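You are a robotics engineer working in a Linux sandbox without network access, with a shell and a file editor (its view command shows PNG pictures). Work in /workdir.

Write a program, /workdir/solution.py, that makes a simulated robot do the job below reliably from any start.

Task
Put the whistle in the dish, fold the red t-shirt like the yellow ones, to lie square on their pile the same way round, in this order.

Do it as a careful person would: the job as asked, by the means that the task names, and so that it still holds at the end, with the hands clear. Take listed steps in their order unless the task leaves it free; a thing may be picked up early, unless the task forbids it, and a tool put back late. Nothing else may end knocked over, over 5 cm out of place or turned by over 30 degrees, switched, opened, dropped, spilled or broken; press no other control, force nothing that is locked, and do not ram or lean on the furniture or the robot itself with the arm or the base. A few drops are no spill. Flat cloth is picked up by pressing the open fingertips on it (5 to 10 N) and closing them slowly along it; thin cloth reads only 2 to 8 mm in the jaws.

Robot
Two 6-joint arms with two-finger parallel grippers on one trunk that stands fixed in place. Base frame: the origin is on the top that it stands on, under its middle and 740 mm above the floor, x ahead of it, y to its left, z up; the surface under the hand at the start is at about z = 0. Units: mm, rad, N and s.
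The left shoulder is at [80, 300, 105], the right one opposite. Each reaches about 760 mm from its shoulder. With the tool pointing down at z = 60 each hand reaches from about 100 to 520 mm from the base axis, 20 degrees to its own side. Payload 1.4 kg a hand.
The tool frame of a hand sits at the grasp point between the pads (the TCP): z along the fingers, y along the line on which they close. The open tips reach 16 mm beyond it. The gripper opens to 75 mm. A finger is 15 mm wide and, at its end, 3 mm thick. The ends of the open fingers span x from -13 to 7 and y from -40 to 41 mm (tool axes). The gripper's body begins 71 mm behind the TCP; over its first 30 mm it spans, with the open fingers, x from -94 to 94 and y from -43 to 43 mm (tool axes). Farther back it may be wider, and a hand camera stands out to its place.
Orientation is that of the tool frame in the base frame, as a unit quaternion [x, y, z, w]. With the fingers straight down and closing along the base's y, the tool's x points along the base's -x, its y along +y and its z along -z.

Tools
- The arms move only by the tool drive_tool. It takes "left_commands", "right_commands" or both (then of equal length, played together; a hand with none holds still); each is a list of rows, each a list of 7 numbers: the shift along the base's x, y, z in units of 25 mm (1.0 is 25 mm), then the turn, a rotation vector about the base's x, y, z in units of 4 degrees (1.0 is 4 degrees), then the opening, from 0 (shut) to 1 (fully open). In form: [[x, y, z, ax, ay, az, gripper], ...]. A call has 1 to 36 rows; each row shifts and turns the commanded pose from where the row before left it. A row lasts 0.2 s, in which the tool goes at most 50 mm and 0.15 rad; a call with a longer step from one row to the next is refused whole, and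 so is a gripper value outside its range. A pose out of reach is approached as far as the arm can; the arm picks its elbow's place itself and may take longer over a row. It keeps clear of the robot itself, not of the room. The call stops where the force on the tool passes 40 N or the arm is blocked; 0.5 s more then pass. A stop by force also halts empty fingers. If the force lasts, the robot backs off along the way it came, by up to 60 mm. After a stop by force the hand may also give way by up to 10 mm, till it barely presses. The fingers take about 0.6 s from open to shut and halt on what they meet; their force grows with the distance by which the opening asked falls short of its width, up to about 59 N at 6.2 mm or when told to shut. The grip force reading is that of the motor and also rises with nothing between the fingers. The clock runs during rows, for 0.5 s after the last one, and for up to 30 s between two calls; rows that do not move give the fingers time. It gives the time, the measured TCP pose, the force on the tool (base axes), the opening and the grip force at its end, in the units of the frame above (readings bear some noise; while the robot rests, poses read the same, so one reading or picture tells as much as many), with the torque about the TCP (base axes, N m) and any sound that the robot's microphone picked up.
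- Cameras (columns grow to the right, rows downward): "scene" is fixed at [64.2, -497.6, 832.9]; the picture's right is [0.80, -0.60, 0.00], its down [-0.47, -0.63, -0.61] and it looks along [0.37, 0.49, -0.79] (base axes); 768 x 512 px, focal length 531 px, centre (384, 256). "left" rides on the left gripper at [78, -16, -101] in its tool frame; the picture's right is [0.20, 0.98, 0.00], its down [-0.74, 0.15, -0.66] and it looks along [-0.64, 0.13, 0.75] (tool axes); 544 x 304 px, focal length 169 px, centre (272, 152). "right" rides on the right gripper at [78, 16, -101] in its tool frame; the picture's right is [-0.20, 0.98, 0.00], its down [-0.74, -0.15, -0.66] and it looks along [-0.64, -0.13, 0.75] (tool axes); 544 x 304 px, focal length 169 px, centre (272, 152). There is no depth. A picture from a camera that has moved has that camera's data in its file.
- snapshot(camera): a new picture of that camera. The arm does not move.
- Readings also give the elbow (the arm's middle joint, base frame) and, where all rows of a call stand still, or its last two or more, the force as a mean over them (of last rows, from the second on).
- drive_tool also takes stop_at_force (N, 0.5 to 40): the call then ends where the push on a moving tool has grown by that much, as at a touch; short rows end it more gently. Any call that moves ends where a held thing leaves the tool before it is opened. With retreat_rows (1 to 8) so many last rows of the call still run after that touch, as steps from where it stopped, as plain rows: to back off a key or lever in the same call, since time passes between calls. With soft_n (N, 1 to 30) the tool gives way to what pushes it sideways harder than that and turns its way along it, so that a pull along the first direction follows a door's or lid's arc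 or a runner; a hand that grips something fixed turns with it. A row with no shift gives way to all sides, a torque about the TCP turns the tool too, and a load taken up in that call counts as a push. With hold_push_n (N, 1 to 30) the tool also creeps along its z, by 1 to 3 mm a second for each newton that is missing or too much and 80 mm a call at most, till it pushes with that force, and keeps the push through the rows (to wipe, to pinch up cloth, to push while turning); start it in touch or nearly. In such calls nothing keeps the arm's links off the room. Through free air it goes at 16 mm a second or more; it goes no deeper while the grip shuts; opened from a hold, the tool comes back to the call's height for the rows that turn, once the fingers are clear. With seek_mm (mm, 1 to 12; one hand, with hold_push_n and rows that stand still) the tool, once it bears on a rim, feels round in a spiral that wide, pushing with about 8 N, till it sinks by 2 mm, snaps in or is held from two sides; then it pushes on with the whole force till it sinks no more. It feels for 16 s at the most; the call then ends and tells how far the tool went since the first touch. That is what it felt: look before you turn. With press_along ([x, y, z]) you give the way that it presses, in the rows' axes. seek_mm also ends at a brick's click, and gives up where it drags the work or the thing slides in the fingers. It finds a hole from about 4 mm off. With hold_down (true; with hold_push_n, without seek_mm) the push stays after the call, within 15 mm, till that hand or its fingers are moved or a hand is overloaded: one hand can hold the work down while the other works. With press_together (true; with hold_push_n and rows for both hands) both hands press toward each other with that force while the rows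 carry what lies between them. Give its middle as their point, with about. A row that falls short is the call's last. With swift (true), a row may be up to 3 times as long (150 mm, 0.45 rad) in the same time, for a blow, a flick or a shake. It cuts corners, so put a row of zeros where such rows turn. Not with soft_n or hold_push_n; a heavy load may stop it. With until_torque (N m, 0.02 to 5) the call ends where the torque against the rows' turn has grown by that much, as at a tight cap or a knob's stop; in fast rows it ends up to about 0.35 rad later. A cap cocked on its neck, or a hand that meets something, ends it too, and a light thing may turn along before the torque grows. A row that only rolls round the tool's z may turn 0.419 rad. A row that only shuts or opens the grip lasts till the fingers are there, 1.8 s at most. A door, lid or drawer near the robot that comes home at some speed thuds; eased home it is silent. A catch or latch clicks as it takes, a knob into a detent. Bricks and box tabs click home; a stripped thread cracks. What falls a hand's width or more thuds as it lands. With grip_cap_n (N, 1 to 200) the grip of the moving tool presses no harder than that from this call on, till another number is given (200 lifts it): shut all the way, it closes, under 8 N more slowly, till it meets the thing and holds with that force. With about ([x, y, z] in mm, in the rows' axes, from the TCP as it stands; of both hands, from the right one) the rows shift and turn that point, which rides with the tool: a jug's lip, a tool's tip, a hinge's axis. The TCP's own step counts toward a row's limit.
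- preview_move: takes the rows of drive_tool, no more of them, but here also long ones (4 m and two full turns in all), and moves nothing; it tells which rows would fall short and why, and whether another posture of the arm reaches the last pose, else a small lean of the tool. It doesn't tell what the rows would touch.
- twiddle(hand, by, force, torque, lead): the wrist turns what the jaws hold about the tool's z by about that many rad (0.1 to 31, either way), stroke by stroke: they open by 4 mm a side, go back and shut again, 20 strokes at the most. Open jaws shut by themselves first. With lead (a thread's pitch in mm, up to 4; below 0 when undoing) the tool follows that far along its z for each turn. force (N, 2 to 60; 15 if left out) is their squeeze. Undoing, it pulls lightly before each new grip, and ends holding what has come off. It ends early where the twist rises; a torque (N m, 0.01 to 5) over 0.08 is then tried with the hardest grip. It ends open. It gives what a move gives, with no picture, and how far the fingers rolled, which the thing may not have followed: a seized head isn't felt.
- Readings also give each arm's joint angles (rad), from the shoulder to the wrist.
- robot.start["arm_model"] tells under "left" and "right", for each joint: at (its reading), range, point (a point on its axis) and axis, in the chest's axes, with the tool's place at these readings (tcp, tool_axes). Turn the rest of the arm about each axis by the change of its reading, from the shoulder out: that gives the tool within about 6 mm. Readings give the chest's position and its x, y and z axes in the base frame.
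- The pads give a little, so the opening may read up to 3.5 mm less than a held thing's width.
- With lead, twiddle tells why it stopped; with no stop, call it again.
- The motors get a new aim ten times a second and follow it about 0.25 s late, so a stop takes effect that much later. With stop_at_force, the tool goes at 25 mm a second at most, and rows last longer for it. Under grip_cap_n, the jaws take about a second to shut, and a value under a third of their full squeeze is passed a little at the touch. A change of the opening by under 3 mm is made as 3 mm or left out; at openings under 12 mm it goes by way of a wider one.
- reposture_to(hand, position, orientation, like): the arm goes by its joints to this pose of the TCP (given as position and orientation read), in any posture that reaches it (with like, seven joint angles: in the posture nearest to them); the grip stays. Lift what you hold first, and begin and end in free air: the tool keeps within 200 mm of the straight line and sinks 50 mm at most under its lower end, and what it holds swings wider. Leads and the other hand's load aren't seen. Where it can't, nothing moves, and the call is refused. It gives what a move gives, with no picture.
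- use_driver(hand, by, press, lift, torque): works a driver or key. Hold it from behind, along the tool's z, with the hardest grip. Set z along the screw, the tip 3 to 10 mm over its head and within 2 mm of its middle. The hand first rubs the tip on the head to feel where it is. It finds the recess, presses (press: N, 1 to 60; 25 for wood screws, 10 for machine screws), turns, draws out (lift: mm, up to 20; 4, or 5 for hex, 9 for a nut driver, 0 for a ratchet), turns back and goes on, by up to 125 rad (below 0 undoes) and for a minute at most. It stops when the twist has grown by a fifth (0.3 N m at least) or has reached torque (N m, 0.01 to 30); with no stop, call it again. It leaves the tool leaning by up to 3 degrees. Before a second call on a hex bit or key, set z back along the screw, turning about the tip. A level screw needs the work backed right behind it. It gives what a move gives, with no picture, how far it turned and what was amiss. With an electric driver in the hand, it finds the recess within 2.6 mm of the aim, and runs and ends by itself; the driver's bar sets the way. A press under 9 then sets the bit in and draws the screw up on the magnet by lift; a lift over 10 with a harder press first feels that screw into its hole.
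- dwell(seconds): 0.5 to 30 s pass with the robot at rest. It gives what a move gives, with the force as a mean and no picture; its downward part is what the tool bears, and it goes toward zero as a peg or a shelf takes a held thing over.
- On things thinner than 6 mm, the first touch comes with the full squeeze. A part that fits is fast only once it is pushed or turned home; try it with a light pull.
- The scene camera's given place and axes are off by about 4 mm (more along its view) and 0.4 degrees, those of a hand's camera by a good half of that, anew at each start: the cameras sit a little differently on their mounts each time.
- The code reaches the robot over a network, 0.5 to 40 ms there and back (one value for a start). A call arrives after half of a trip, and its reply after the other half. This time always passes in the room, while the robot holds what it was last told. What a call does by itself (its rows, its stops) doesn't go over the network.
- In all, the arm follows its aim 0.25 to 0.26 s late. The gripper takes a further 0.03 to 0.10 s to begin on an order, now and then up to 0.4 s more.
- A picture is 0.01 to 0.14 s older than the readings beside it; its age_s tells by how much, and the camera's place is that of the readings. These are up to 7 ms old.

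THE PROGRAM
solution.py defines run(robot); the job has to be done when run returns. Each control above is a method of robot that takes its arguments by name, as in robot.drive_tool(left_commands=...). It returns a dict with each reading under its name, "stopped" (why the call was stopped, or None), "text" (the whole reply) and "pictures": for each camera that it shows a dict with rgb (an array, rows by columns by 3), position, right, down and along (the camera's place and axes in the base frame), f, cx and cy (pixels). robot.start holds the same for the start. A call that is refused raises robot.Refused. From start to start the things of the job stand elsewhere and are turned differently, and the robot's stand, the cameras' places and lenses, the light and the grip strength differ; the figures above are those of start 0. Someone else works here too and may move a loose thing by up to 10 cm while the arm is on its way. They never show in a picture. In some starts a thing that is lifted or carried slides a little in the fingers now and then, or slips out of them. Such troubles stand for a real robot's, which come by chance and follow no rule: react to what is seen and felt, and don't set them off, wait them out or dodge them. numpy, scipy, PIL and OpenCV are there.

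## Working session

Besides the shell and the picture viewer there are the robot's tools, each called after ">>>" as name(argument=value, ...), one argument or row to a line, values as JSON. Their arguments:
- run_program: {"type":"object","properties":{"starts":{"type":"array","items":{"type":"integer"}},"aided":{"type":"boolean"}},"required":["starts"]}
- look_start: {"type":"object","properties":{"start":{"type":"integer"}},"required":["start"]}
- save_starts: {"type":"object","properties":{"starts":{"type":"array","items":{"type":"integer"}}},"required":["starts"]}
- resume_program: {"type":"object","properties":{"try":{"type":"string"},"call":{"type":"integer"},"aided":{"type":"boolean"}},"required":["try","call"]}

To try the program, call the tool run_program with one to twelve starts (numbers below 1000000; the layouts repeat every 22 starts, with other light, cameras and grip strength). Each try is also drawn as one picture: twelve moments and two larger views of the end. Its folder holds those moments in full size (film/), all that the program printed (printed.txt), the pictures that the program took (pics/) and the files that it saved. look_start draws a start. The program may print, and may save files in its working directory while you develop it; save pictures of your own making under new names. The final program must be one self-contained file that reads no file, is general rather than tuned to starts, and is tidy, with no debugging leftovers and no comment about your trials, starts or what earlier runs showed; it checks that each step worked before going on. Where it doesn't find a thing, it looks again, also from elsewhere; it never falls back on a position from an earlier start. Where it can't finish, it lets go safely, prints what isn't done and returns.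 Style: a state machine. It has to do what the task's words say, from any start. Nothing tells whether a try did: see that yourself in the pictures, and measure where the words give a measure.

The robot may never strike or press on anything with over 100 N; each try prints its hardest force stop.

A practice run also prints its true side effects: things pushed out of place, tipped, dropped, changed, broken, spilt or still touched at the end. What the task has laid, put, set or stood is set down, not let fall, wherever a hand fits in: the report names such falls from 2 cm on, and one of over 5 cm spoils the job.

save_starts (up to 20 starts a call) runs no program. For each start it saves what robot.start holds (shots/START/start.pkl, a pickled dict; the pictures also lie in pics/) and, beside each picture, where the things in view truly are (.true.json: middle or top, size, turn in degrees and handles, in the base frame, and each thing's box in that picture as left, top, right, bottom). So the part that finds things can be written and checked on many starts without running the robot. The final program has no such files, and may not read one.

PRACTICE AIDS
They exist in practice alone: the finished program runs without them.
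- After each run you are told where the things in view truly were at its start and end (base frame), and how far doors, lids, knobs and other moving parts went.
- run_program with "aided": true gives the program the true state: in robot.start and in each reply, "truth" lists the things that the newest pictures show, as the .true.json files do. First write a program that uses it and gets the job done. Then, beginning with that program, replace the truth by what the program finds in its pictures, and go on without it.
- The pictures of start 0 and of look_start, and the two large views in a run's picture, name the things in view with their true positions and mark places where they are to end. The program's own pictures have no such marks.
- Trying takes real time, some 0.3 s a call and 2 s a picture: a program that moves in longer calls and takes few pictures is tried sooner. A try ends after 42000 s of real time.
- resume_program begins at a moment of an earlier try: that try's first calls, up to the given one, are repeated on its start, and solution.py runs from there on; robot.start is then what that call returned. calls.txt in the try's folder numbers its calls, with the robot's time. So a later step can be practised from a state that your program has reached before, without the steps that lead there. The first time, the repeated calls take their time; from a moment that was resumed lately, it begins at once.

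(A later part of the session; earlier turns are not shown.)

```bash
cd /workdir && cat src/shirt.py; cat dev/mk.sh dev/trace.py; diff -r dev/old/src_057 dev/old/src_059
```

```text
class Cloth:
    """The red shirt as it lies on the table."""

    def __init__(self, view):
        parts = blobs(TABLE.closed(TABLE.opened(view.red, 3), 5))
        if not parts or parts[0].sum() * TABLE.cell ** 2 < 8000:
            raise Stuck("the red shirt is not in sight")
        near = TABLE.grown(parts[0], 30)
        red = np.any([part for part in parts if (part & near).any()], axis=0)
        white = (view.whiteness > 0.2) & TABLE.closed(red, 75)
        self.mask = ndimage.binary_fill_holes(TABLE.closed(red | white, 5))
        self.print = TABLE.opened(self.mask & ~red & (view.light > np.median(view.light[red]) + 0.45), 3)
        self.red, self.light = red, np.float32(view.light)
        self.points = TABLE.points[self.mask]
        self.centre = self.points.mean(axis=0)
        self.area = len(self.points) * TABLE.cell ** 2
        self.face_up = self.print.sum() * TABLE.cell ** 2 > 250
        self.depth = cv2.GaussianBlur(TABLE.depth(self.mask), (0, 0), 1.5)
        slope = -np.stack(np.gradient(self.depth), axis=-1)
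        self.normals = slope / (norm(slope)[..., None] + 1e-6)
        rim = TABLE.grown(self.mask, 8) & ~self.mask
        self.hidden = (rim & ~view.seen).sum() / rim.sum()

    def extreme(self, outward, near=None, radius=50):
        """The cloth's farthest point in a direction, or the farthest one near a given point."""
        points = self.points
        if near is not None:
            distances = norm(points - near)
            points = points[distances < max(radius, distances.min() + 15)]
        reach = points @ outward
        return points[reach > reach.max() - 3].mean(axis=0)

    def shift_in(self, view, points, guess, misses):
        """How far the outline has shifted at these points of a newer view: the guess, plus the miss that fits best."""
        points = points[TABLE.sample(view.seen, points) > 0]
        wrong = TABLE.sample(self.mask, points - guess - misses[:, None]) != TABLE.sample(view.red, points)
        return guess + misses[(wrong.sum(axis=1) * TABLE.cell ** 2 + 15 * norm(misses)).argmin()]

    def nearest_edge(self, point):
        rim = TABLE.points[np.abs(self.depth) < TABLE.cell]
        return rim[norm(rim - point).argmin()]

    def inward(self, point):
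        return unit(self.points[norm(self.points - point) < 60].mean(axis=0) - point)

    def inside_corner(self, end, side, from_end, from_side):
        """The point so far inside the cloth from the edges that face these two directions."""
        reach = self.points @ end
        across = (self.points @ side)[np.abs(reach - reach.max() + 45) < 10].max() - from_side
        return self.rim(across * side, end) - from_end * end

    def rim(self, point, way):
        """Where a line through the point leaves the cloth for good."""
        aside = norm(np.cross(self.points - point, way))
        return point + way * ((self.points[aside < aside.min() + 6] - point) @ way).max()

    def collar(self, box):
        """The point midway between the collar's tips, at the rear end of the folded shirt's rectangle."""
        tips = [self.extreme(-heading(box.yaw), box.centre + turn(box.yaw * UP) @ vec(-box.half[0], side, 0), 40)
                for side in (-56, 56)]
        middle = box.local(sum(tips) / 2)
        return box.centre + turn(box.yaw * UP) @ vec(middle[0], np.clip(middle[1], -10, 10), 0)

    def ends(self):
        """The two points that lie farthest apart, the left one first."""
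        ways = heading(np.radians(np.arange(0, 180, 5)))
        way = ways[np.ptp(self.points @ ways.T, axis=0).argmax()]
        return self.extreme(way), self.extreme(-way)

    def box(self, yaw):
        """The rectangle that the cloth's straight edges follow, with its yaw nearest to the given one."""
        def edges(k):
            local = self.points @ turn(yaw * UP)
            places = np.percentile(local[:, 1 - k], range(10, 91, 8), method="nearest")
            lanes = [local[np.abs(local[:, 1 - k] - at) < 4, k] for at in places]
            return places, np.array([(lane.min() - 0.5, lane.max() + 0.5) for lane in lanes])

        yaw += wrap(TABLE.rectangle(TABLE.opened(self.mask, 25)).yaw - yaw, np.pi / 2)
        places, sides = edges(1)
        yaw += np.clip(np.polyfit(places, sides.mean(axis=1), 1)[0], -0.2, 0.2)
        low, high = np.transpose([np.median(edges(k)[1], axis=0) for k in (0, 1)])
        return Block(turn(yaw * UP) @ at_height(low + high, 0) / 2, yaw, (high - low) / 2, 0.0)

    def excess(self, box):
        """How far the cloth sticks out of a rectangle, along it and across it."""
        return np.abs(box.local(self.points)[:, :2]).max(axis=0) - box.half

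    def cover(self, box):
        """The share of a rectangle that the cloth covers."""
        return self.mask[box.holds(TABLE.points)].mean()

    def neckline(self, box):
        """The lowest point of the collar's double seam, in the axes of the folded shirt's rectangle."""
        seams = np.minimum(cv2.morphologyEx(self.light, cv2.MORPH_BLACKHAT, TABLE.disc(6)), 0.2)
        seams *= (self.depth > 6) & ~TABLE.grown(self.print, 10)
        places = Grid((10 - box.half[0], -50), (70 - box.half[0], 51), 2.5).points.reshape(-1, 1, 3)
        arcs = (places - 40 * X + radius * heading(np.linspace(-1.1, 1.1, 21)) for radius in (40, 52, 55, 58))
        inner, *outer = (TABLE.sample(seams, box.centre + arc @ turn(-box.yaw * UP), 1).mean(axis=1) for arc in arcs)
        return places[(inner + np.max(outer, axis=0)).argmax(), 0]

    def creases(self, box):
        """How much the shading varies over the folded shirt's plain parts, apart from its rim and collar."""
        marks = TABLE.grown(~self.red & (self.depth > 12), 10) | (norm(box.local(TABLE.points) + box.half[0] * X) < 72)
        plain = (self.depth > 20) & ~marks
        return detail(self.light, plain)[plain].std() if plain.any() else np.inf

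    def flaws(self, pile):
        """The flaws of the shirt as it lies folded on the pile, each as a share of what is allowed."""
        if not self.face_up:
            return {"print": np.inf}
        box = self.box(pile.yaw)
        on_pile, size = pile.local(self.points)[:, :2], np.ptp(box.local(self.points)[:, :2], axis=0)
        return {"edges": np.abs(np.array([on_pile.max(axis=0), -on_pile.min(axis=0)]) - FOLDED_HALF).max() / 24,
                "size": max(*np.abs(size - 2 * FOLDED_HALF), *2 * (FOLDED_HALF - box.half)) / 24,
                "outline": (self.excess(box) / (18, 15)).max(),
                "turn": abs(box.yaw - pile.yaw) / 0.14,
                "squareness": (1 - self.area / size.prod()) / 0.22,
                "creases": self.creases(box) / 0.075,
                "print": np.abs(box.local(TABLE.points[self.print]).mean(axis=0) - 42 * X).max() / 30,
                "collar": abs(self.neckline(box)[1]) / 24}


def trace(corners, step):
    """Evenly spaced points round a counter-clockwise polygon, and the outward normals there."""
    points, normals = [], []
    for a, b in zip(corners, np.roll(corners, -1, axis=0)):
        count = max(round(norm(b - a) / step), 1)
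        points += [a + (b - a) * (k + 0.5) / count for k in range(count)]
        normals += [np.cross(unit(b - a), UP)] * count
    return np.array(points), np.array(normals)


class Shape:
    """The outline of the shirt when it has been laid out in a certain way (x ahead, y to the left).

    The edge nearer than x = loose is the one that the hands let go of, and may lie anyhow."""

    def __init__(self, name, corners, loose, give):
        self.name, self.loose, self.give = name, loose, give
        self.corners = np.array(corners, float) @ np.eye(2, 3)
        outline, normals = trace(self.corners, 12)
        firm = outline[:, 0] > loose
        self.outline, self.normals = outline[firm], normals[firm]
        self.middle = outline.mean(axis=0)
        self.knots = self.middle + np.array([(x, y, 0) for x in range(-180, 181, 120) for y in range(-240, 241, 120)])

    def basis(self, points):
        """The ways in which the shape can be bent, stretched and shifted."""
        bumps = np.exp(-(norm(points[..., None, :] - self.knots) / 130) ** 2)
        return np.concatenate([self.give * bumps, 0.006 * self.give * (points - self.middle)[..., :2],
                               30 + 0 * points[..., :1]], axis=-1)


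SLANT = ((0, 0), (185, 150), (200, 120), (285, 130), (275, 275), (245, 350), (180, 425), (110, 455), (0, 490))
BY_SLEEVES = Shape("by sleeves", ((-15, -235), (15, -240), (75, -205), (85, -158), (335, -150), (335, 150), (85, 158),
                                  (75, 205), (15, 240), (-15, 235)), 0, 8)
HEM_RIGHT = Shape("hem right", SLANT, 5, 14)
HEM_LEFT = Shape("hem left", [(x, -y) for x, y in SLANT[::-1]], 5, 14)
SIDEWAYS = Shape("sideways", ((-115, -395), (-56, -427), (0, -412), (56, -427), (128, -388), (248, -310), (198, -232),
                              (155, -245), (150, 0), (-115, 0)), -70, 8)
SHAPES = (BY_SLEEVES, HEM_RIGHT, HEM_LEFT, SIDEWAYS)


class Fit:
    """A shape, placed and bent so as to follow the cloth's outline."""

    def __init__(self, cloth, shape):
        self.cloth, self.shape = cloth, shape
        _, self.middle, angle = max((self.placing(a) for a in np.radians(np.arange(-30, 31, 5))), key=lambda p: p[0])
        self.rotation = turn(angle * UP)
        basis = shape.basis(shape.outline)
        self.bend = np.zeros((basis.shape[1], 2))
        for spread in (30, 30, 22, 22, 16, 16, 12, 12):
            depth, normals, agree = self.compare()
            weights = agree / (1 + (depth / np.where(depth > 0, 2 * spread, spread)) ** 2) ** 2 / 8 ** 2
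            rows = (basis[:, :, None] * normals[:, None, :]).reshape(len(basis), -1)
            wanted = depth + rows @ self.bend.ravel()
            self.bend = np.linalg.solve((rows.T * weights) @ rows + np.eye(rows.shape[1]),
                                        (rows.T * weights) @ wanted).reshape(-1, 2)
        depth, _, agree = self.compare()
        self.matched = agree * np.exp(-(depth / 9) ** 2)
        region = self.region(self.place(trace(shape.corners, 10)[0]))
        near = ((TABLE.points - self.middle) @ self.rotation + shape.middle)[..., 0] < shape.loose + 20
        self.odd = ((region != cloth.mask) * np.where(near, 0.3, 1)).sum() / region.sum()
        self.score = self.matched.mean() - 2 * self.odd - 0.005 * (self.bend ** 2).sum()

    def placing(self, angle):
        """Where the stiff shape fits best at this angle: how well, the place of its middle, the angle."""
        cloth, shape, cell, half = self.cloth, self.shape, 4 * TABLE.cell, 32
        edge = np.exp(-(cloth.depth / 22) ** 2)[..., None] * cloth.normals
        image = cv2.blur(np.float32(np.dstack([edge, cloth.mask])), (4, 4))[::4, ::4]
        rotation = turn(angle * UP)

        def cells(points):
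            return np.int32(((points - shape.middle) @ rotation.T)[:, :2] / cell + half + 0.5)

        layers = np.zeros((3, 2 * half + 1, 2 * half + 1), np.float32)
        layers[(slice(2), *cells(shape.outline).T)] = (shape.normals @ rotation.T)[:, :2].T
        cv2.fillPoly(layers[2], [cells(shape.corners)[:, ::-1]], 0.2)
        image = np.pad(image, ((half, half), (half, half), (0, 0)))
        _, score, _, at = cv2.minMaxLoc(cv2.matchTemplate(image, np.dstack(layers), cv2.TM_CCORR))
        return score, TABLE.low + cell * vec(at[1], at[0], 0), angle

    def place(self, points):
        """Where points of the shape lie on the table."""
        return (self.middle + (points - self.shape.middle) @ self.rotation.T
                + self.shape.basis(points) @ self.bend @ np.eye(2, 3))

    def region(self, points):
        cells = np.int32((points - TABLE.low)[:, 1::-1] / TABLE.cell + 0.5)
        return cv2.fillPoly(np.zeros(self.cloth.mask.shape, np.uint8), [cells], 1) > 0

    def compare(self):
        """For the shape's outline: how deep in the cloth, the cloth's normal, and how well they agree."""
        points = self.place(self.shape.outline)
        normals = np.stack([TABLE.sample(self.cloth.normals[..., k], points, 1) for k in (0, 1)], axis=-1)
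        cosine = (normals * (self.shape.normals @ self.rotation.T)[:, :2]).sum(axis=-1)
        return TABLE.sample(self.cloth.depth, points, 1), normals, np.clip((cosine - 0.6) / 0.25, 0, 1)
#!/bin/bash
cd /workdir; cat src/base.py src/plan.py src/motion.py src/vision.py src/things.py src/shirt.py src/job.py dev/armmodel.py dev/trace.py "$@" > solution.py

# ---- development only: logs every call and saves the readings with each picture
import time as _time, builtins as _b, json as _json, pickle as _pickle
_LOG=[]
def log(*a):
    if not _LOG: _LOG.append(open('log.txt','w'))
    _b.print(*map(_fmt,a),file=_LOG[0],flush=True)
def _fmt(v):
    if isinstance(v,Block): return f"<{v.centre[0]:.0f},{v.centre[1]:.0f} {np.degrees(v.yaw):.0f}d {2*v.half[0]:.0f}x{2*v.half[1]:.0f}>"
    if isinstance(v,dict): return '{'+' '.join(f'{k}:{_fmt(x)}' for k,x in v.items())+'}'
    if isinstance(v,(list,tuple,np.ndarray)): return '['+','.join(_fmt(x) for x in v)+']'
    if isinstance(v,(float,np.floating)): return f'{v:.0f}' if abs(v)>=20 or np.isinf(v) or v==round(v) else f'{v:.2f}'
    return str(v)
class Traced:
    def __init__(self,robot):
        self.r=robot; self.start=dict(robot.start); self.Refused=robot.Refused; self.w0=_time.time(); self.n=0; self.shots=0
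        if 'left_position' not in self.start: self.start.update(robot.dwell(seconds=0.5))
        self.start.setdefault('arm_model',ARM_MODEL); self.last=self.start; self.truth=self.start.get('truth')
    def __getattr__(self,name):
        def call(**k):
            r=getattr(self.r,name)(**k); self.n+=1
            if r.get('truth'): self.truth=r['truth']
            if name=='preview_move':
                if 'short' in r['text']: log('   preview:',r['text'].replace('\n',' / ')[:200])
            elif name=='snapshot':
                self.shots+=1
                _json.dump({k_:v for k_,v in self.last.items() if k_ not in ('pictures','text','arm_model','truth')}|{'truth':self.truth,'camera':k['camera']},open(f'state_{self.shots:03d}.json','w'))
                s=self.shirt()
                log(f"[{self.n}] snap {self.shots} {k['camera']}",{a:s[a] for a in ('own_corners','neck','lies_open','top_z') if a in s} if s and k['camera']=='scene' else '')
            else:
                self.last=r; hs=[h for h in HANDS if h+'_commands' in k] or HANDS
                extra=[l[:160] for l in r['text'].split('\n') if not l.startswith(('left_','right_','time','chest')) and 'joints allow' not in l]
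                log(f"[{self.n}] w{_time.time()-self.w0:.0f} t{r['time']}",*[f"| {h[0]} {np.round(r[h+'_position']).astype(int).tolist()} F{np.round(r[h+'_force']).astype(int).tolist()} w{r[h+'_gripper_width']} g{r[h+'_grip_force']:.0f}" for h in hs],r['stopped'] or '',*extra)
            return r
        return call
    def shirt(self):
        for t in self.truth or []:
            if t['name']=='red t-shirt': return t
MOST_SECONDS=6800; FIRST_DEMAND=0
def variant(job):
    return ''
def peek(job):
    log('PEEK',job.robot.shots+1)
    n=job.robot.shots+1; P={c:job.robot.snapshot(camera=c)['pictures'][c] for c in ('scene',)+HANDS}
    for p in P.values(): p['rgb']=cv2.imencode('.jpg',np.uint8(p['rgb']),[1,97])[1]
    _pickle.dump(dict(pics=P,pile=tuple(job.pile),neutral=job.eyes.neutral,readings={k:v for k,v in job.arms.readings.items() if k.startswith(HANDS)}),open(f'peek_{n:03d}.pkl','wb'))
def keep(job,pictures):
    job.kept=getattr(job,'kept',0)+1
    _pickle.dump(dict(pics=[{**vars(p),'rgb':np.uint8(p.rgb)} for p in pictures],truth=job.robot.truth,pile=tuple(job.pile),history=list(job.history)),open(f'over_{job.kept:02d}.pkl','wb'))
    return pictures
def dump(job,pictures,z=6,choosy=3):
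    C,Q=(np.array(a) for a in zip(*(p.flatten(TABLE,z) for p in pictures))); W=(Q/(Q.max(0)+1e-9))[...,None]**choosy
    c=(C*W).sum(0)/(W.sum(0)+1e-12); im=np.uint8(np.clip(np.exp(c)*125-8,0,255)*(Q.max(0)>0)[...,None])
    job.dumps=getattr(job,'dumps',0)+1; f=job.fit; s=job.robot.shirt()
    _pickle.dump(dict(im=im,colours=np.float16(c),quality=np.float16(Q.max(0)),history=list(job.history),failures=job.failures,truth=job.robot.truth,call=job.robot.n,
        outline=f.place(f.shape.outline),matched=f.matched,score=f.score,shape=f.shape.name,pile=tuple(job.pile),dish=tuple(job.dish),front=job.front,errors=job.eyes.errors,grain=np.float16(job.eyes.grain),weight=job.eyes.weight>0),open(f'look_{job.dumps:02d}.pkl','wb'))
    log('LOOK',job.dumps,'call',job.robot.n,job.history[-1:],f'{f.shape.name} {f.score:.2f} area {job.cloth.area:.0f} print {job.cloth.print.sum()*6.25:.0f} hidden {job.cloth.hidden:.2f} trust',[p.trust for p in pictures])

def poses(stops):
    for st in stops: log('     ',*[f"{h[0]} {_fmt(p.tip.round())} z{_fmt(p.axes[:,2].round(1))} y{_fmt(p.axes[:,1].round(1))}" for h,p in st.items()])
def where():
    import traceback,sys
    tb=sys.exc_info()[2]; names=[f.name for f in traceback.extract_tb(tb)][2:]
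    while tb.tb_next: tb=tb.tb_next
    v=tb.tb_frame.f_locals
    return '@'+'>'.join(n for n in names if n[0]!='<')+(f" {v['hand']} {_fmt(np.reshape(v['positions'],(-1,3))[0])} {_fmt(v['axes'][0].T.round(1))}" if 'positions' in v else '')
diff -r dev/old/src_057/base.py dev/old/src_059/base.py
1a2
> import time
diff -r dev/old/src_057/job.py dev/old/src_059/job.py
3c3,6
< FOLD_U = 84.0
---
> MOST_SECONDS, MOST_STATES, MOST_FAILURES = 39000, 400, 10
> FIRST_DEMAND = 0.82  # the flaw that passes at the first attempt; each further one may be a little worse, up to 1
> FOLD_U = 84.0  # from the shirt's middle to a side fold
> ROOMY_Y = -77.0  # where an edge has to lie for both hands to find room on it, one behind the other
30c33
<         self.failures = 0
---
>         self.began, self.states, self.failures = time.time(), 0, 0
35c38,39
<         for _ in range(MAX_STATES):
---
>         while state != "done" and self.spent() < 1 and self.failures <= MOST_FAILURES:
>             self.states += 1
43,44d46
<             if state == "done" or self.failures > 10:
<                 break
52a55,58
>     def spent(self):
>         """The share of its time and steps that the job has used."""
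>         return max((time.time() - self.began) / MOST_SECONDS, self.states / MOST_STATES)
> 
259,260d264
<         if len(self.history) >= (LAST_RETRY if stacked else MAX_ACTIONS) or late(self, stacked):
<             return "done"
316c320
<         y = min(self.left_limit() - 30, -25 if lay.flap else np.inf)
---
>         y = min(self.left_limit() - 30, ROOMY_Y - 10 if lay.flap else np.inf)
374c378
<         self.arms.play(self.arms.path(stops[0], by_joints=True), slack=80)
---
>         self.arms.play(self.arms.path(stops[0], pace=(30, 0.14), by_joints=True), slack=80)
552,553c556,557
<         distance = max(min(self.pile.corners()[:, 1].min() - 52, 24) - box.centre[1], 0)
<         ahead = np.clip(290 - box.centre[0] - distance * along[0], 0, 0.14 * distance)
---
>         distance = max(min(self.pile.corners()[:, 1].min() - 52, ROOMY_Y) - box.centre[1], 0)
>         ahead = np.clip(245 - box.centre[0] - distance * along[0], 0, 0.1 * distance)
563c567
<         edge = pile.centre - FOLDED_HALF[0] * out + 0.3 * collar[1] * np.cross(UP, out) + pile.top * UP
---
>         edge = pile.centre - FOLDED_HALF[0] * out + (0.3 * collar[1] - box.local(start)[1]) * np.cross(UP, out) + pile.top * UP
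582c586
<         end = edge + (96 + hang / 2) * out + 23 * UP
---
>         end = edge + (100 + hang / 2) * out + 23 * UP
613c617
<         arms.release(HANDS, brushes=dict.fromkeys(HANDS, out))
---
>         arms.release(HANDS, 0.42, dict.fromkeys(HANDS, out))
623,624c627,628
<         self.shirt_done = self.cloth.flaw(self.pile) < 1
<         log("ON PILE", self.cloth.box(self.pile.yaw), self.pile, self.cloth.flaw(self.pile))
---
>         flaw = max(self.cloth.flaws(self.pile).values())
>         log("ON PILE", self.cloth.box(self.pile.yaw), self.pile, flaw, self.cloth.flaws(self.pile))
626c630,633
<         return "find_whistle" if self.shirt_done else "inspect"
---
>         if flaw >= min(FIRST_DEMAND + 0.04 * (self.history.count("stack") - 1), 1) and self.spent() < 0.72:
>             return "inspect"
>         self.shirt_done = flaw < 1
>         return "find_whistle" if self.shirt_done else "done"
diff -r dev/old/src_057/motion.py dev/old/src_059/motion.py
138c138
<         rows = self.path({h: p._replace(position=p.position + 22 * UP) for h, p in down.items()}, pace=(25, 0.14))
---
>         rows = self.path({h: p._replace(position=p.position + 22 * UP) for h, p in down.items()}, pace=(18, 0.14))
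159c159,160
<         away = {h: 38 * brushes[h] + 9 * UP if h in brushes else -30 * p.axes[:, 2] for h, p in start.items()}
---
>         away = {h: (27 + grip * OPEN_MM / 2) * brushes[h] + max(2.2 * self.width(h), 9) * UP if h in brushes
>                 else -30 * p.axes[:, 2] for h, p in start.items()}
diff -r dev/old/src_057/plan.py dev/old/src_059/plan.py
87c87
<         return np.maximum(35 - distance, 0) / 11
---
>         return np.maximum(50 - distance, 0) / 16
136a137
>             joints, margin = kin.inverse(positions, axes)
141c142,143
<                      + 9.0 * (kin.inverse(positions, axes)[1] < 0.05) + (kin.inverse(positions + 45 * UP, axes)[1] < 0.03))
---
>                      + np.maximum(12 - self.clearance(self.balls(hand, joints)), 0) / 10
>                      + 9.0 * (margin < 0.05) + (kin.inverse(positions + 45 * UP, axes)[1] < 0.03))
diff -r dev/old/src_057/shirt.py dev/old/src_059/shirt.py
15c15
<         self.light = np.float32(view.light)
---
>         self.red, self.light = red, np.float32(view.light)
103,104c103,110
<     def flaw(self, pile):
<         """The worst flaw of the shirt as it lies folded on the pile, as a share of what is allowed."""
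---
>     def creases(self, box):
>         """How much the shading varies over the folded shirt's plain parts, apart from its rim and collar."""
>         marks = TABLE.grown(~self.red & (self.depth > 12), 10) | (norm(box.local(TABLE.points) + box.half[0] * X) < 72)
>         plain = (self.depth > 20) & ~marks
>         return detail(self.light, plain)[plain].std() if plain.any() else np.inf
> 
>     def flaws(self, pile):
>         """The flaws of the shirt as it lies folded on the pile, each as a share of what is allowed."""
106c112
<             return np.inf
---
>             return {"print": np.inf}
109,114c115,122
<         edges = np.array([on_pile.max(axis=0), -on_pile.min(axis=0)])
<         printed = box.local(TABLE.points[self.print]).mean(axis=0)
<         return max(np.abs(edges - FOLDED_HALF).max() / 23, np.abs(size - 2 * FOLDED_HALF).max() / 23,
<                    (FOLDED_HALF - box.half).max() / 12.5, (self.excess(box) / (15, 13)).max(), abs(box.yaw - pile.yaw) / 0.14,
<                    (1 - self.area / size.prod()) / 0.17, abs(printed[0] - 42) / 30, abs(printed[1]) / 30,
<                    abs(self.neckline(box)[1]) / 26)
---
>         return {"edges": np.abs(np.array([on_pile.max(axis=0), -on_pile.min(axis=0)]) - FOLDED_HALF).max() / 24,
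>                 "size": max(*np.abs(size - 2 * FOLDED_HALF), *2 * (FOLDED_HALF - box.half)) / 24,
>                 "outline": (self.excess(box) / (18, 15)).max(),
>                 "turn": abs(box.yaw - pile.yaw) / 0.14,
>                 "squareness": (1 - self.area / size.prod()) / 0.22,
>                 "creases": self.creases(box) / 0.075,
>                 "print": np.abs(box.local(TABLE.points[self.print]).mean(axis=0) - 42 * X).max() / 30,
>                 "collar": abs(self.neckline(box)[1]) / 24}
diff -r dev/old/src_057/vision.py dev/old/src_059/vision.py
53a54,60
> def detail(image, mask):
>     """An image without its noise and its slow changes, within a mask."""
>     fine, coarse = (cv2.GaussianBlur(np.float32(image * mask), (0, 0), spread)
>                     / (cv2.GaussianBlur(np.float32(mask), (0, 0), spread) + 1e-6) for spread in (1.2, 7))
>     return (fine - coarse) * mask
> 
> 
117,120c124,125
<         bare = np.float32(~TABLE.grown(~self.bare, 8))
<         fine, coarse = (cv2.GaussianBlur(np.float32(self.light) * bare, (0, 0), s)
<                         / (cv2.GaussianBlur(bare, (0, 0), s) + 1e-6) for s in (1.2, 7))
<         return np.clip(fine - coarse, -0.05, 0.05) * bare, bare
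---
>         bare = ~TABLE.grown(~self.bare, 8)
>         return np.clip(detail(self.light, bare), -0.05, 0.05), bare
176c181
<         new = (bare > 0) & (self.weight == 0) & (picture.trust == 1)
---
>         new = bare & (self.weight == 0) & (picture.trust == 1)
```

```bash
cd /workdir && ls runs | tail -30; cat dev/tru.py; cat dev/over.py; cat dev/chain.py; cat dev/mock.py; cat dev/m3.sh
```

```text
057_start230
057_start231
057_start232
057_start233
057_start234
057_start235
057_start236
057_start237
057_start238
057_start239
057_start240
057_start241
058_start231
058_start234
058_start235
058_start236
058_start237
058_start240
059_start242
059_start243
059_start244
059_start245
059_start246
059_start247
059_start248
059_start249
059_start250
059_start251
059_start252
059_start253
import sys,glob,json,pickle,numpy as np
from scipy.spatial.transform import Rotation as R
for d in [d for r in sys.argv[1].split(',') for d in sorted(glob.glob(f'/workdir/runs/{r}_start*'))]:
    Y=[t for fn in sorted(glob.glob(d+'/state_*.json'))[:12] for t in json.load(open(fn))['truth'] or [] if 'yellow' in t['name'] and t['centre'][2]>30]
    for f in sorted(glob.glob(d+'/over_*.pkl')):
        D=pickle.load(open(f,'rb'))
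        if D['history'][-1]!='stack' or not Y: continue
        s=[t for t in D['truth'] if t['name']=='red t-shirt'][0]; M=R.from_rotvec([0,0,np.radians(Y[0]['yaw']-90)]).as_matrix(); L=lambda p:((np.array(p)-np.array(Y[0]['centre'])*(1,1,0))@M).round().astype(int).tolist()
        print(d[-12:],f[-6:-4],'c',L(s['centre']),'N',L(s['neck']),'corners',sorted(L(s['corners'])),'top',s['top_z'],'open',s['lies_open'])
print(s); print(Y[0])
"""over.py RUN[,RUN] [starts]: the looks from over the pile that show the red shirt, with measures"""
exec(open('/workdir/dev/lib.py').read()); exec(open('/workdir/dev/draw.py').read())
def pic(v):
    p=Picture.__new__(Picture); p.__dict__.update(v); p.rgb=np.float32(p.rgb); return p
ims=[]; S=float(os.environ.get('SC',1.3))
for d in [d for r in sys.argv[1].split(',') for d in sorted(glob.glob(f'/workdir/runs/{r}_start*'))]:
    if sys.argv[2:] and d.split('start')[-1] not in sys.argv[2:]: continue
    for f in sorted(glob.glob(d+'/over_*.pkl')):
        D=pickle.load(open(f,'rb'))
        if D['history'][-1]!='stack': continue
        P=[pic(v) for v in D['pics']]; pile=Block(*D['pile']); V=View(P,60,40)
        try: c=Cloth(V)
        except Stuck: continue
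        box=c.box(pile.yaw); L=pile.local(c.points); B=box.local(c.points); name=d.split('/')[-1].replace('_start','/')+'.'+f[-6:-4]
        print(name,'edges',(np.r_[L[:,0].max()-114,-L[:,0].min()-114,L[:,1].max()-94,-L[:,1].min()-94]).round(),'size',np.ptp(B[:,:2],axis=0).round(),'box',(2*box.half).round(),'out',np.r_[B[:,0].max()-box.half[0],-B[:,0].min()-box.half[0],B[:,1].max()-box.half[1],-B[:,1].min()-box.half[1]].round(),
              'yaw %.0f'%np.degrees(box.yaw-pile.yaw),'fill %.2f'%(c.area/np.ptp(B[:,:2],axis=0).prod()),'print',box.local(TABLE.points[c.print]).mean(0)[:2].round() if c.print.any() else None, *['%s %.2f'%kv for kv in sorted(c.flaws(pile).items(),key=lambda kv:-kv[1])[:2]],'cr %.3f'%c.creases(box))
        g=Grid((-160,-150),(160,150),1/S); g.points=pile.centre+g.points@turn(-pile.yaw*UP)
        C,Q=(np.array(a) for a in zip(*(p.flatten(g,60) for p in P))); W=(Q/(Q.max(0)+1e-9))[...,None]**40
        im=np.ascontiguousarray(np.uint8(np.clip(np.exp((C*W).sum(0)/(W.sum(0)+1e-12))*140-8,0,255))[::-1,::-1,::-1])
        def px(p): q=pile.local(p); return np.int32(np.stack([(150-q[...,1])*S,(160-q[...,0])*S],-1))
        for m,col in ((0,(0,255,0)),(25,(255,255,0))): cv2.polylines(im,[px(pile._replace(half=FOLDED_HALF+m).corners())],True,col,1)
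        cv2.putText(im,name,(3,14),0,.5,(0,255,255),1); ims.append(im)
montage(ims,int(os.environ.get('COLS',4)),'/workdir/dev/m0.png')
import sys,glob,re
for d in sorted(glob.glob(f'/workdir/runs/{sys.argv[1]}_start*'),key=lambda d:int(d.split('start')[-1])):
    if sys.argv[2:] and d.split('start')[-1] not in sys.argv[2:]: continue
    o=[]; T=open(d+'/log.txt').read()
    for l in T.split('\n'):
        m=re.match(r'LOOK (\d+) call (\d+) \[(.*?)\] (.*) (\S+) area (\d+) print (\d+)',l)
        if m: o.append(f"{m[1]}:{m[3].replace(' side','')[:5]}>"+(f"{dict(zip(('by sleeves','hem right','hem left','sideways'),'TRLS')).get(m[4],m[4])}{m[5][1:]}{'U' if int(m[7])>900 else 'D'}" if float(m[5])>.2 else '-'))
        elif l.startswith('TROUBLE'): o.append('!'+l[8:48])
        elif l.startswith(('first fold','squared','ON PILE')): o.append('('+l.replace('first fold: ','').replace('squared ','')+')')
    print(d.split('start')[-1],re.findall(r' w(\d+) t',T)[-1]+'s',' '.join(o))
"""Kinematics-only stand-in for the robot with a flat picture world, to catch errors before a slow run."""
import pickle, json, sys, numpy as np, importlib.util, os, cv2, glob, time
from scipy.spatial.transform import Rotation
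sys.path[:0]=['/workdir/src','/workdir/dev']
from base import Kinematics, vec, gap
from armmodel import ARM_MODEL
from util import load_pic
KIN={h:Kinematics(h,ARM_MODEL[h]) for h in ('left','right')}
CAM={'left':(vec(78,-16,-100.3),vec(.203,.979,0),vec(-.643,.133,.754)),'right':(vec(77.7,14.8,-100.5),vec(-.203,.979,0),vec(-.643,-.133,.754))}
def H(c,z): 
    K=np.array([[c['f'],0,c['cx']-.5],[0,c['f'],c['cy']-.5],[0,0,1]]); R=np.array([c['right'],c['down'],c['along']])
    return K@R@np.array([[1,0,0],[0,1,0],[0,0,z]]-np.outer(c['position'],[0,0,1]))
rng=np.random.default_rng(0); g=cv2.GaussianBlur(rng.normal(0,1,(700,400)),(0,0),2.5); TEX=np.uint8(np.dstack([125+g/g.std()*5]*3)); FRONT=float(os.environ.get('FRONT',570))
TEX[:,int((FRONT+100)/2):]=(170,120,80); TM=np.array([[2,0,-100],[0,2,-850],[0,0,1.]])
RED,WHITE,YEL=(170,55,45),(215,205,195),(190,150,40)
def rect(x,y,a,b,yaw=0): 
    c,s=np.cos(yaw),np.sin(yaw); return np.array([(a,b),(-a,b),(-a,-b),(a,-b)])/2@np.array([[c,s],[-s,c]])+(x,y)
def render(c,things,size):
    im=cv2.warpPerspective(TEX,H(c,0)@TM,size,borderValue=(150,100,70))
    for poly,z,col in things:
        uv=H(c,z)@np.c_[poly,np.ones(len(poly))].T
        if uv[2].min()>5: cv2.fillPoly(im,[np.int32((uv[:2]/uv[2]).T*16)],col,cv2.LINE_AA,4)
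        else:
            m=np.zeros((700,400),np.uint8); cv2.fillPoly(m,[np.int32((poly-(-100,-850))/2)],255); m=cv2.warpPerspective(m,H(c,z)@TM,size); im[m>127]=col
    return im
PX,PY=eval(os.environ.get('PILE','285,209'))
class Refused(Exception): pass
class Mock:
    Refused=Refused
    def __init__(s,m):
        s.start=pickle.load(open(f'/workdir/shots/4/start.pkl','rb')); s.start['truth']=None; s.start['time']=10.*int(os.environ.get('STEP',0))
        s.r={k:v for k,v in s.start.items()}; s.pre={}; s.k=int(os.environ.get('STEP',0)); s.held=False; s.cam=load_pic('/workdir/shots/0/pics/000_scene.png')
        y=min(PY-88-45,60)-30; yf=min(y,-87)
        S=lambda sh,x,y:(sh.corners[:,:2]+(x,y),5,RED); pr=lambda x,y,z=5:(rect(x,y,70,70),z,WHITE)
        heap=[(rect(390,-380,170,170,.5),5,RED)]
        s.seq=[heap,heap,[(rect(330,y-400,120,330,.1),5,RED)],[(np.array([(330,y),(270,y-200),(330,y-470),(390,y-200)])-(0,110),5,RED)],[S(m.HEM_RIGHT,130,y-470)],[S(m.BY_SLEEVES,130,y-225),pr(220,y-225)],
               [S(m.HEM_LEFT,130,y+15)],[S(m.SIDEWAYS,245,y+20)],[S(m.SIDEWAYS,245,y+20),pr(245,y-250)],[(np.maximum(m.SIDEWAYS.corners[:,:2],(-92,-999))+(245,yf+24),5,RED)],
               [(rect(225,yf+16-213,164,425,-.05),5,RED)],[(rect(235,-73-108,178,222,-.06),5,RED)],[(rect(PX,PY,222,185),58,RED),pr(PX+40,PY,58)]]
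    def drive_tool(s,left_commands=None,right_commands=None,swift=False,**kw):
        r=dict(s.r); QS={h:[KIN[h].from_readings(r[h+'_joint angles'])] for h in KIN}; s.n=getattr(s,'n',0)+1
        if left_commands and right_commands: assert len(left_commands)==len(right_commands)
        for h,rows in (('left',left_commands),('right',right_commands)):
            if not rows: continue
            assert 1<=len(rows)<=36
            p=np.array(r[h+'_position'],float); R=Rotation.from_quat(r[h+'_orientation'])
            p[2]-=s.pre.pop(h,0)
            if kw.get('hold_push_n'): s.pre[h]=12 if kw['hold_push_n']>4 else 6
            for row in rows:
                d=np.array(row[:3])*25; rv=np.radians(np.array(row[3:6])*4); f=3 if swift else 1
                assert np.linalg.norm(d)<=50*f and np.linalg.norm(rv)<=.15*f and 0<=row[6]<=1,(d,rv)
                p=p+d; R=Rotation.from_rotvec(rv)*R
                q,mg=KIN[h].inverse(p,R.as_matrix())
                QS[h].append(q)
                if mg<0 and (q[2]<.45 or np.delete(np.minimum(q-KIN[h].low,KIN[h].high-q),2).min()<0): print('MOCK unreachable',h,p.round(),q.round(2))
            q=q.copy(); q[[0,4,5]]*=KIN[h].sign; q[4]+=np.pi/2; r[h+'_joint angles']=list(np.insert(q,2,0))
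            r[h+'_position']=list(map(float,p.round(1))); r[h+'_orientation']=list(map(float,R.as_quat())); r[h+'_gripper_width']=max(17 if s.k==0 else 4,75*row[6]); r[h+'_grip_force']=15 if row[6]==0 else 0
        BL={h:KIN[h].balls(np.array(QS[h])) for h in KIN}; RR=Kinematics.RADII; G=gap(BL['left'],RR,BL['right'],RR)
        C=min((np.linalg.norm(np.maximum(np.abs(b[:,3:-2]-(PX,PY,0))-(114,94,50),0),axis=-1)-RR[3:-2]).min() for b in BL.values())
        S=min(gap(b[:,13:],RR[13:],b[:,:6],RR[:6]).min() for b in BL.values())
        if G.min()<22 or C<10 or S<12: print(f'MOCK step {s.k} call {s.n}: arms {G.min():.0f} (row {G.argmin()}/{len(G)-1}) pile {C:.0f} self {S:.0f}')
        held=r['left_grip_force']+r['right_grip_force']>5
        if s.held and not held: s.k=min(s.k+1,len(s.seq)-1)
        s.held=held
        r['time']=round(r['time']+.5+.2*len(rows or left_commands),1); r['pictures']={}
        r['stopped']=None; r['text']=''; s.r=r
        return s.r
    def snapshot(s,camera):
        s.n=getattr(s,'n',0)+1
        things=[(rect(PX,PY,270,220),8,(200,150,100))]+[(rect(PX,PY,216,178),z,YEL) for z in (14,30,46)]+[(rect(PX+50,PY,60,90),46,WHITE),(rect(506,265,100,70),16,(210,210,210)),
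                (rect(506,265,51,19) if s.k else rect(488,130,51,19,1),11,(230,110,40))]+s.seq[12 if s.k==11 and s.held and s.r['left_position'][1]>PY else s.k]
        if camera=='scene': c=dict(s.cam); c['rgb']=render(c,things,(768,512))
        else:
            p=np.array(s.r[camera+'_position']); R=Rotation.from_quat(s.r[camera+'_orientation']).as_matrix(); o,r,a=CAM[camera]
            c=dict(position=p+R@o,right=R@r,down=R@np.cross(a,r),along=R@a,f=169,cx=272,cy=152); c['rgb']=render(c,things,(544,304))
        return {'stopped':None,'pictures':{camera:c}}
    def dwell(s,seconds): return s.r
    def preview_move(s,**k): return {'text':'ok'}
if __name__=='__main__':
    spec=importlib.util.spec_from_file_location('sol','/workdir/solution.py'); m=importlib.util.module_from_spec(spec); spec.loader.exec_module(m)
    os.makedirs('/tmp/mock',exist_ok=True); os.chdir('/tmp/mock')
    m.MOST_STATES=int(os.environ.get("STATES",33 if not os.environ.get("STEP") else 9)); m.run(Mock(m))
#!/bin/bash
cd /workdir; for p in ${PILES:-292,282 285,215 255,109}; do echo PILE $p; PILE=$p STEP=${STEP:-10} PYTHONDONTWRITEBYTECODE=1 python3 dev/mock.py; grep "TROUBLE\|^turn" /tmp/mock/log.txt;  grep -A18 "^stack" /tmp/mock/log.txt | sed -n "${L:-1,3p;6p;12p;18p}"; done
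```

```bash
cd /workdir && python3 dev/chain.py 059 2>&1 | cut -c1-420; python3 dev/chain.py 057 2>&1 | cut -c1-420
```

```text
242 6944s 1:>- 2:drag>- !a hand is empty @grasp>take>check_hold 3:drag>- 4:ends>L.33U 5:drag>- 6:ends>R.82D 7:sleev>T.79U 8:diago>L.69U 9:side>S.83U 10:first>S.70D (<259,-284 98d 389x252> [25,56] 0.91) (collar 76 hem 207 98781) 11:secon>- (<218,-282 91d 404x167> [14.02,2.94] 0.94) (<218,-282 91d 404x167> [14.02,2.94] 0.94) 12:half>- (<218,-181 89d 211x188> [10.77,2.88] 0.92) (ON PILE <298,225 -2d 204x204> <291,232 -5
243 6852s 1:>- 2:drag>- 3:ends>L.43D 4:side>L.39D 5:drag>L.43D 6:side>S.59D 7:side>S.84D 8:side>S.69U 9:diago>L.83D 10:side>S.83U 11:first>S.69D (<269,-276 92d 391x251> [27,65] 0.94) (collar 91 hem 210 100431) 12:secon>- (<222,-272 91d 404x164> [16.82,6.67] 0.95) (<222,-272 91d 404x164> [16.82,6.67] 0.95) 13:half>- (<261,-188 100d 206x186> [18.38,13.14] 0.94) (ON PILE <302,195 -1d 192x185> <288,210 -6d 222x186> 1.51 
244 5993s 1:>- 2:drag>- 3:drag>- 4:drag>- 5:ends>R.86D 6:sleev>T.78D 7:diago>L.70D 8:side>S.87D 9:side>S.86U 10:first>S.86D (<279,-284 91d 414x255> [21,52] 0.94) (collar 78 hem 239 106706) 11:secon>- (<223,-279 89d 420x150> [19.88,5.66] 0.97) (<223,-279 89d 420x150> [19.88,5.66] 0.97) 12:drag>- 13:drag>- 14:drag>- 15:drag>- 16:ends>T.93U 17:diago>L.88D 18:side>S.85U 19:first>S.74D (<274,-292 94d 405x238> [21,63] 0.93
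245 6866s 1:>- 2:drag>- !a hand is empty @grasp>take>check_hold 3:drag>- 4:drag>- 5:ends>L.86U 6:side>S.83D 7:side>S.86D 8:first>S.68D (<260,-295 91d 412x248> [29,70] 0.93) (collar 94 hem 211 104444) 9:secon>- (<217,-290 88d 429x155> [6.43,14.10] 0.97) (<217,-290 88d 429x155> [6.43,14.10] 0.97) 10:half>- (<194,-164 88d 219x191> [9.78,3.03] 0.94) (ON PILE <252,120 9d 215x169> <258,121 0d 222x190> 1.67 {edges:0.58 size
246 6184s 1:>- 2:drag>R.26D 3:ends>L.42D 4:drag>- 5:ends>L.77D 6:side>S.85D 7:side>S.87U 8:first>S.83D (<282,-294 88d 415x259> [22,54] 0.93) (collar 78 hem 241 107238) 9:secon>- (<230,-288 83d 426x169> [11.36,5.32] 0.96) (<230,-288 83d 426x169> [11.36,5.32] 0.96) 10:half>- (<256,-198 84d 206x186> [20,2.96] 0.96) !a hand is empty @grasp>take>check_hold 11:half>- (<256,-211 78d 214x185> [14.31,3.74] 0.94) !stopped in r
247 3801s 1:>- 2:drag>- 3:ends>- 4:drag>- 5:ends>R.87D 6:sleev>T.86D !a hand is empty @grasp>take>check_hold 7:sleev>T.83D 8:diago>L.76D 9:side>S.90U 10:first>S.83D (<285,-289 91d 415x263> [20,51] 0.91) (collar 66 hem 238 106475) 11:secon>- (<237,-286 84d 430x153> [9.89,10.39] 0.97) (<237,-286 84d 430x153> [9.89,10.39] 0.97) 12:half>- (<243,-181 86d 204x202> [11.30,7.36] 0.97) !a hand is empty @grasp>take>check_hold 
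248 6000s 1:>- 2:drag>- 3:drag>- 4:ends>T.90D 5:diago>L.79D 6:side>S.89D 7:side>S.87D 8:first>S.85D (<275,-294 90d 419x256> [19.47,60] 0.93) (collar 83 hem 227 107919) 9:secon>- (<216,-289 87d 425x152> [8.61,26] 0.95) (<216,-289 87d 425x152> [8.61,26] 0.95) 10:drag>- 11:drag>- !a hand is empty @lift>check_hold 12:drag>- 13:drag>- 14:drag>- 15:ends>R.84U 16:sleev>T.81D 17:diago>L.84D 18:side>S.86D 19:side>S.83U 20:fir
249 6939s 1:>- 2:drag>- 3:ends>L.36D 4:drag>- 5:ends>R.89D 6:sleev>T.77D 7:diago>L.67D 8:side>S.88U 9:first>S.81D (<273,-291 91d 402x247> [21,66] 0.94) (collar 81 hem 223 103394) 10:secon>- (<225,-285 86d 418x150> [12.43,23] 0.96) (<225,-285 86d 418x150> [12.43,23] 0.96) 11:drag>- 12:drag>- 13:ends>R.67D 14:sleev>T.80D 15:diago>L.83D 16:side>S.84U 17:first>S.79D (<266,-288 93d 408x232> [19.68,70] 0.93) (collar 73 hem
250 7130s !the whistle is not in the jaws @ 1:>- 2:drag>- 3:drag>L.50D 4:side>- 5:drag>- 6:ends>L.86D 7:side>S.76D 8:side>S.85U 9:first>S.77D (<270,-284 92d 409x259> [18.31,49] 0.92) (collar 80 hem 232 103494) 10:secon>- (<219,-279 90d 419x154> [9.62,9.26] 0.98) (<219,-279 90d 419x154> [9.62,9.26] 0.98) 11:half>- (<194,-176 88d 211x201> [7.22,9.61] 0.95) !a hand does not hold all layers @ 12:half>- (<203,-185 78d 210
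251 6896s 1:>- 2:drag>- 3:ends>T.61D 4:diago>L.68D 5:side>S.84U 6:first>S.75D (<267,-289 93d 402x238> [34,68] 0.94) (collar 77 hem 206 101731) 7:secon>- (<228,-284 85d 425x165> [10.10,7.77] 0.96) (<228,-284 85d 425x165> [10.10,7.77] 0.96) 8:half>- (<270,-198 92d 218x185> [10.52,3.51] 0.96) (ON PILE <269,102 -1d 220x198> <261,113 -6d 223x190> 1.31 {edges:1.05 size:1.11 outline:1.31 turn:0.61 squareness:0.92 creases:0.
252 6977s 1:>- 2:drag>- 3:drag>- 4:drag>- 5:ends>R.46D 6:sleev>- 7:drag>- 8:ends>R.89D 9:sleev>T.87D 10:diago>L.71D 11:side>S.86U 12:first>S.87D (<285,-284 92d 419x262> [18.88,49] 0.91) (collar 78 hem 236 107444) 13:secon>- (<224,-283 88d 427x163> [9.69,5.48] 0.97) (<224,-283 88d 427x163> [9.69,5.48] 0.97) 14:half>- (<244,-191 90d 213x179> [12.39,6.55] 0.96) (ON PILE <277,130 11d 233x185> <273,130 9d 224x190> 0.73 {e
253 6994s 1:>- 2:drag>- 3:ends>- 4:drag>- 5:ends>R.44U 6:sleev>T.70U 7:diago>L.76D 8:side>S.86U 9:first>S.87D (<284,-291 90d 409x279> [22,44] 0.91) (collar 93 hem 241 110275) 10:secon>- (<224,-282 86d 425x166> [10.14,2.81] 0.97) (<224,-282 86d 425x166> [10.14,2.81] 0.97) 11:half>- (<230,-183 83d 214x186> [6.84,5.77] 0.96) (ON PILE <315,215 9d 225x199> <310,223 11d 223x189> 1.19 {edges:1.00 size:1.10 outline:0.83 turn
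230 6253s 1:>- 2:drag>- 3:drag>- 4:ends>R.31U 5:sleev>T.76D 6:diago>L.69D 7:side>S.79D 8:side>S.89U 9:first>S.86D (<285,-271 92d 411x259> [23,57] 0.93) (collar 79 hem 229 106956) 10:secon>- (<232,-269 88d 425x167> [11.01,4.93] 0.97) (<232,-269 88d 425x167> [11.01,4.93] 0.97) 11:half>- (<248,-156 85d 219x183> [13.54,16.22] 0.94) (ON PILE <287,94 13d 227x179> <281,116 9d 226x187> 1.06) 12:stack>- 13:stack>L.22U 14:drag
231 6263s 1:>- 2:drag>- 3:ends>R.30D 4:drag>- 5:ends>L.90U 6:side>S.88D 7:side>S.79U 8:diago>L.88D 9:side>S.84U 10:first>S.76D (<277,-238 88d 422x255> [15.97,57] 0.92) (collar 85 hem 242 107006) 11:secon>- (<225,-229 87d 431x159> [3.61,4.21] 0.97) (<225,-229 87d 431x159> [3.61,4.21] 0.97) 12:half>- (<235,-78 83d 220x170> [4.99,5.67] 0.95) !a hand does not hold all layers @ 13:half>- (<233,-82 82d 217x171> [5.92,7.16]
232 5899s 1:>- 2:drag>- 3:drag>- 4:drag>- 5:ends>L.86D 6:side>S.85U 7:first>S.63D (<274,-223 90d 407x243> [32,58] 0.93) (collar 77 hem 208 99969) 8:secon>- (<228,-219 91d 419x158> [14.93,3.48] 0.96) (<228,-219 91d 419x158> [14.93,3.48] 0.96) 9:half>- (<280,-71 96d 225x175> [10.60,2.41] 0.96) (ON PILE <282,211 6d 219x187> <288,228 6d 225x193> 1.13) 10:stack>- 11:stack>- 12:drag>- 13:drag>- 14:ends>R.85U 15:sleev>T.84D
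233 3692s 1:>- 2:drag>- 3:ends>- 4:drag>- 5:ends>R.72D 6:sleev>T.73U 7:diago>L.79D 8:side>S.88U 9:first>S.83D (<277,-231 89d 414x255> [20,55] 0.91) (collar 73 hem 226 104369) 10:secon>- (<234,-224 81d 430x167> [9.69,4.23] 0.97) (<234,-224 81d 430x167> [9.69,4.23] 0.97) 11:half>- (<266,-97 87d 226x180> [6.03,5.74] 0.96) (ON PILE <309,195 8d 227x191> <319,193 5d 226x189> 0.93) 12:stack>-
234 4963s 1:>- 2:drag>- 3:ends>- 4:sleev>R.38D 5:drag>L.23D 6:drag>- 7:ends>- 8:sleev>S.40D 9:side>R.72D 10:sleev>T.81D 11:diago>L.74D 12:side>S.83U 13:first>S.80D (<282,-231 92d 417x256> [23,55] 0.92) (collar 71 hem 228 106269) 14:secon>- (<230,-227 89d 432x160> [11.48,8.19] 0.97) (<230,-227 89d 432x160> [11.48,8.19] 0.97) !a hand is empty @turn_over>grasp>take>ch 15:secon>- (<230,-227 89d 430x162> [12.43,7.51] 0.97
235 5978s 1:>- 2:drag>- 3:drag>- 4:ends>T.80D 5:diago>L.73D 6:side>S.78D 7:side>S.85U 8:first>S.84D (<283,-235 87d 414x260> [22,49] 0.94) (collar 93 hem 248 109894) 9:secon>- (<220,-222 85d 426x157> [14.62,16.61] 0.97) (<220,-222 85d 426x157> [14.62,16.61] 0.97) 10:half>- (<241,-69 82d 222x171> [14.11,7.19] 0.95) (ON PILE <274,181 -10d 227x184> <285,181 -7d 224x187> 1.15) 11:stack>- 12:stack>- 13:drag>- 14:drag>- 15:
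236 3975s 1:>- 2:drag>- !a hand is empty @lift>check_hold 3:drag>- 4:drag>- 5:ends>- 6:drag>- 7:ends>T.82D 8:diago>L.77D 9:side>S.81U 10:first>S.75D (<281,-239 92d 393x269> [52,59] 0.94) (collar 86 hem 237 110012) 11:secon>- (<225,-222 87d 430x164> [15.15,6.36] 0.95) (<225,-222 87d 430x164> [15.15,6.36] 0.95) !a hand fell short of its goal @turn_over 12:secon>- (<226,-221 86d 431x170> [14.44,4.55] 0.94) (<226,-221 86
237 3722s 1:>- 2:drag>- 3:ends>- 4:sleev>R.51D 5:drag>- 6:ends>L.55D 7:side>S.89U 8:first>S.85D (<281,-226 91d 417x264> [17.73,58] 0.93) (collar 89 hem 238 110219) 9:secon>- (<219,-222 86d 427x162> [10.85,3.35] 0.97) (<219,-222 86d 427x162> [10.85,3.35] 0.97) !a hand fell short of its goal @turn_over 10:secon>- (<210,-204 86d 426x164> [10.89,2.01] 0.97) (<210,-204 86d 426x164> [10.89,2.01] 0.97) 11:half>- (<247,-83 8
238 6293s 1:>- 2:drag>L.21D 3:drag>- 4:ends>R.89U 5:sleev>T.79D 6:diago>L.75D 7:side>S.84D 8:side>S.83D 9:first>S.79D (<274,-224 92d 409x250> [21,64] 0.94) (collar 87 hem 212 104475) 10:secon>- (<224,-225 87d 422x170> [11.82,4.41] 0.98) (<224,-225 87d 422x170> [11.82,4.41] 0.98) !a hand fell short of its goal @turn_over 11:secon>- (<225,-226 87d 425x170> [9.32,3.44] 0.97) (<225,-226 87d 425x170> [9.32,3.44] 0.97) !a 
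239 5865s !the whistle is not in the jaws @ 1:>- 2:drag>- 3:drag>- 4:ends>R.87U 5:sleev>T.84D 6:diago>L.74D 7:side>S.87D 8:side>S.84D 9:first>S.84D (<280,-228 92d 421x257> [18.68,53] 0.92) (collar 78 hem 232 107325) 10:secon>- (<221,-221 90d 433x153> [12.06,2.51] 0.97) (<221,-221 90d 433x153> [12.06,2.51] 0.97) 11:half>- (<235,-73 90d 231x161> [7.08,4.14] 0.96) !a hand does not hold all layers @ 12:half>- (<239,-79 8
240 5899s 1:>- 2:drag>- 3:ends>- 4:drag>- 5:ends>R.87D 6:sleev>T.75D 7:diago>L.78D 8:side>S.88U 9:first>S.85D (<279,-230 91d 411x261> [19.43,57] 0.93) (collar 83 hem 235 107894) 10:secon>- (<228,-226 88d 427x164> [8.83,12.60] 0.96) (<228,-226 88d 427x164> [8.83,12.60] 0.96) 11:half>- (<235,-82 92d 220x192> [14.64,3.65] 0.95) !a hand is empty @grasp>take>check_hold 12:half>- (<240,-87 93d 223x191> [9.46,3.68] 0.93) (O
241 3708s 1:>- 2:drag>L.25D 3:ends>L.30D 4:drag>L.23U 5:ends>L.82U 6:side>S.83D 7:side>S.74D 8:diago>L.82D 9:side>S.81U 10:first>S.73D (<279,-232 85d 411x242> [17.03,38] 0.95) (collar 66 hem 242 99419) 11:secon>- (<228,-221 86d 419x163> [15.33,9.54] 0.97) (<228,-221 86d 419x163> [15.33,9.54] 0.97) 12:half>- (<250,-78 81d 207x184> [6.36,5.46] 0.93) (ON PILE <299,285 -3d 219x174> <292,288 0d 222x187> 0.96) 13:stack>-
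```

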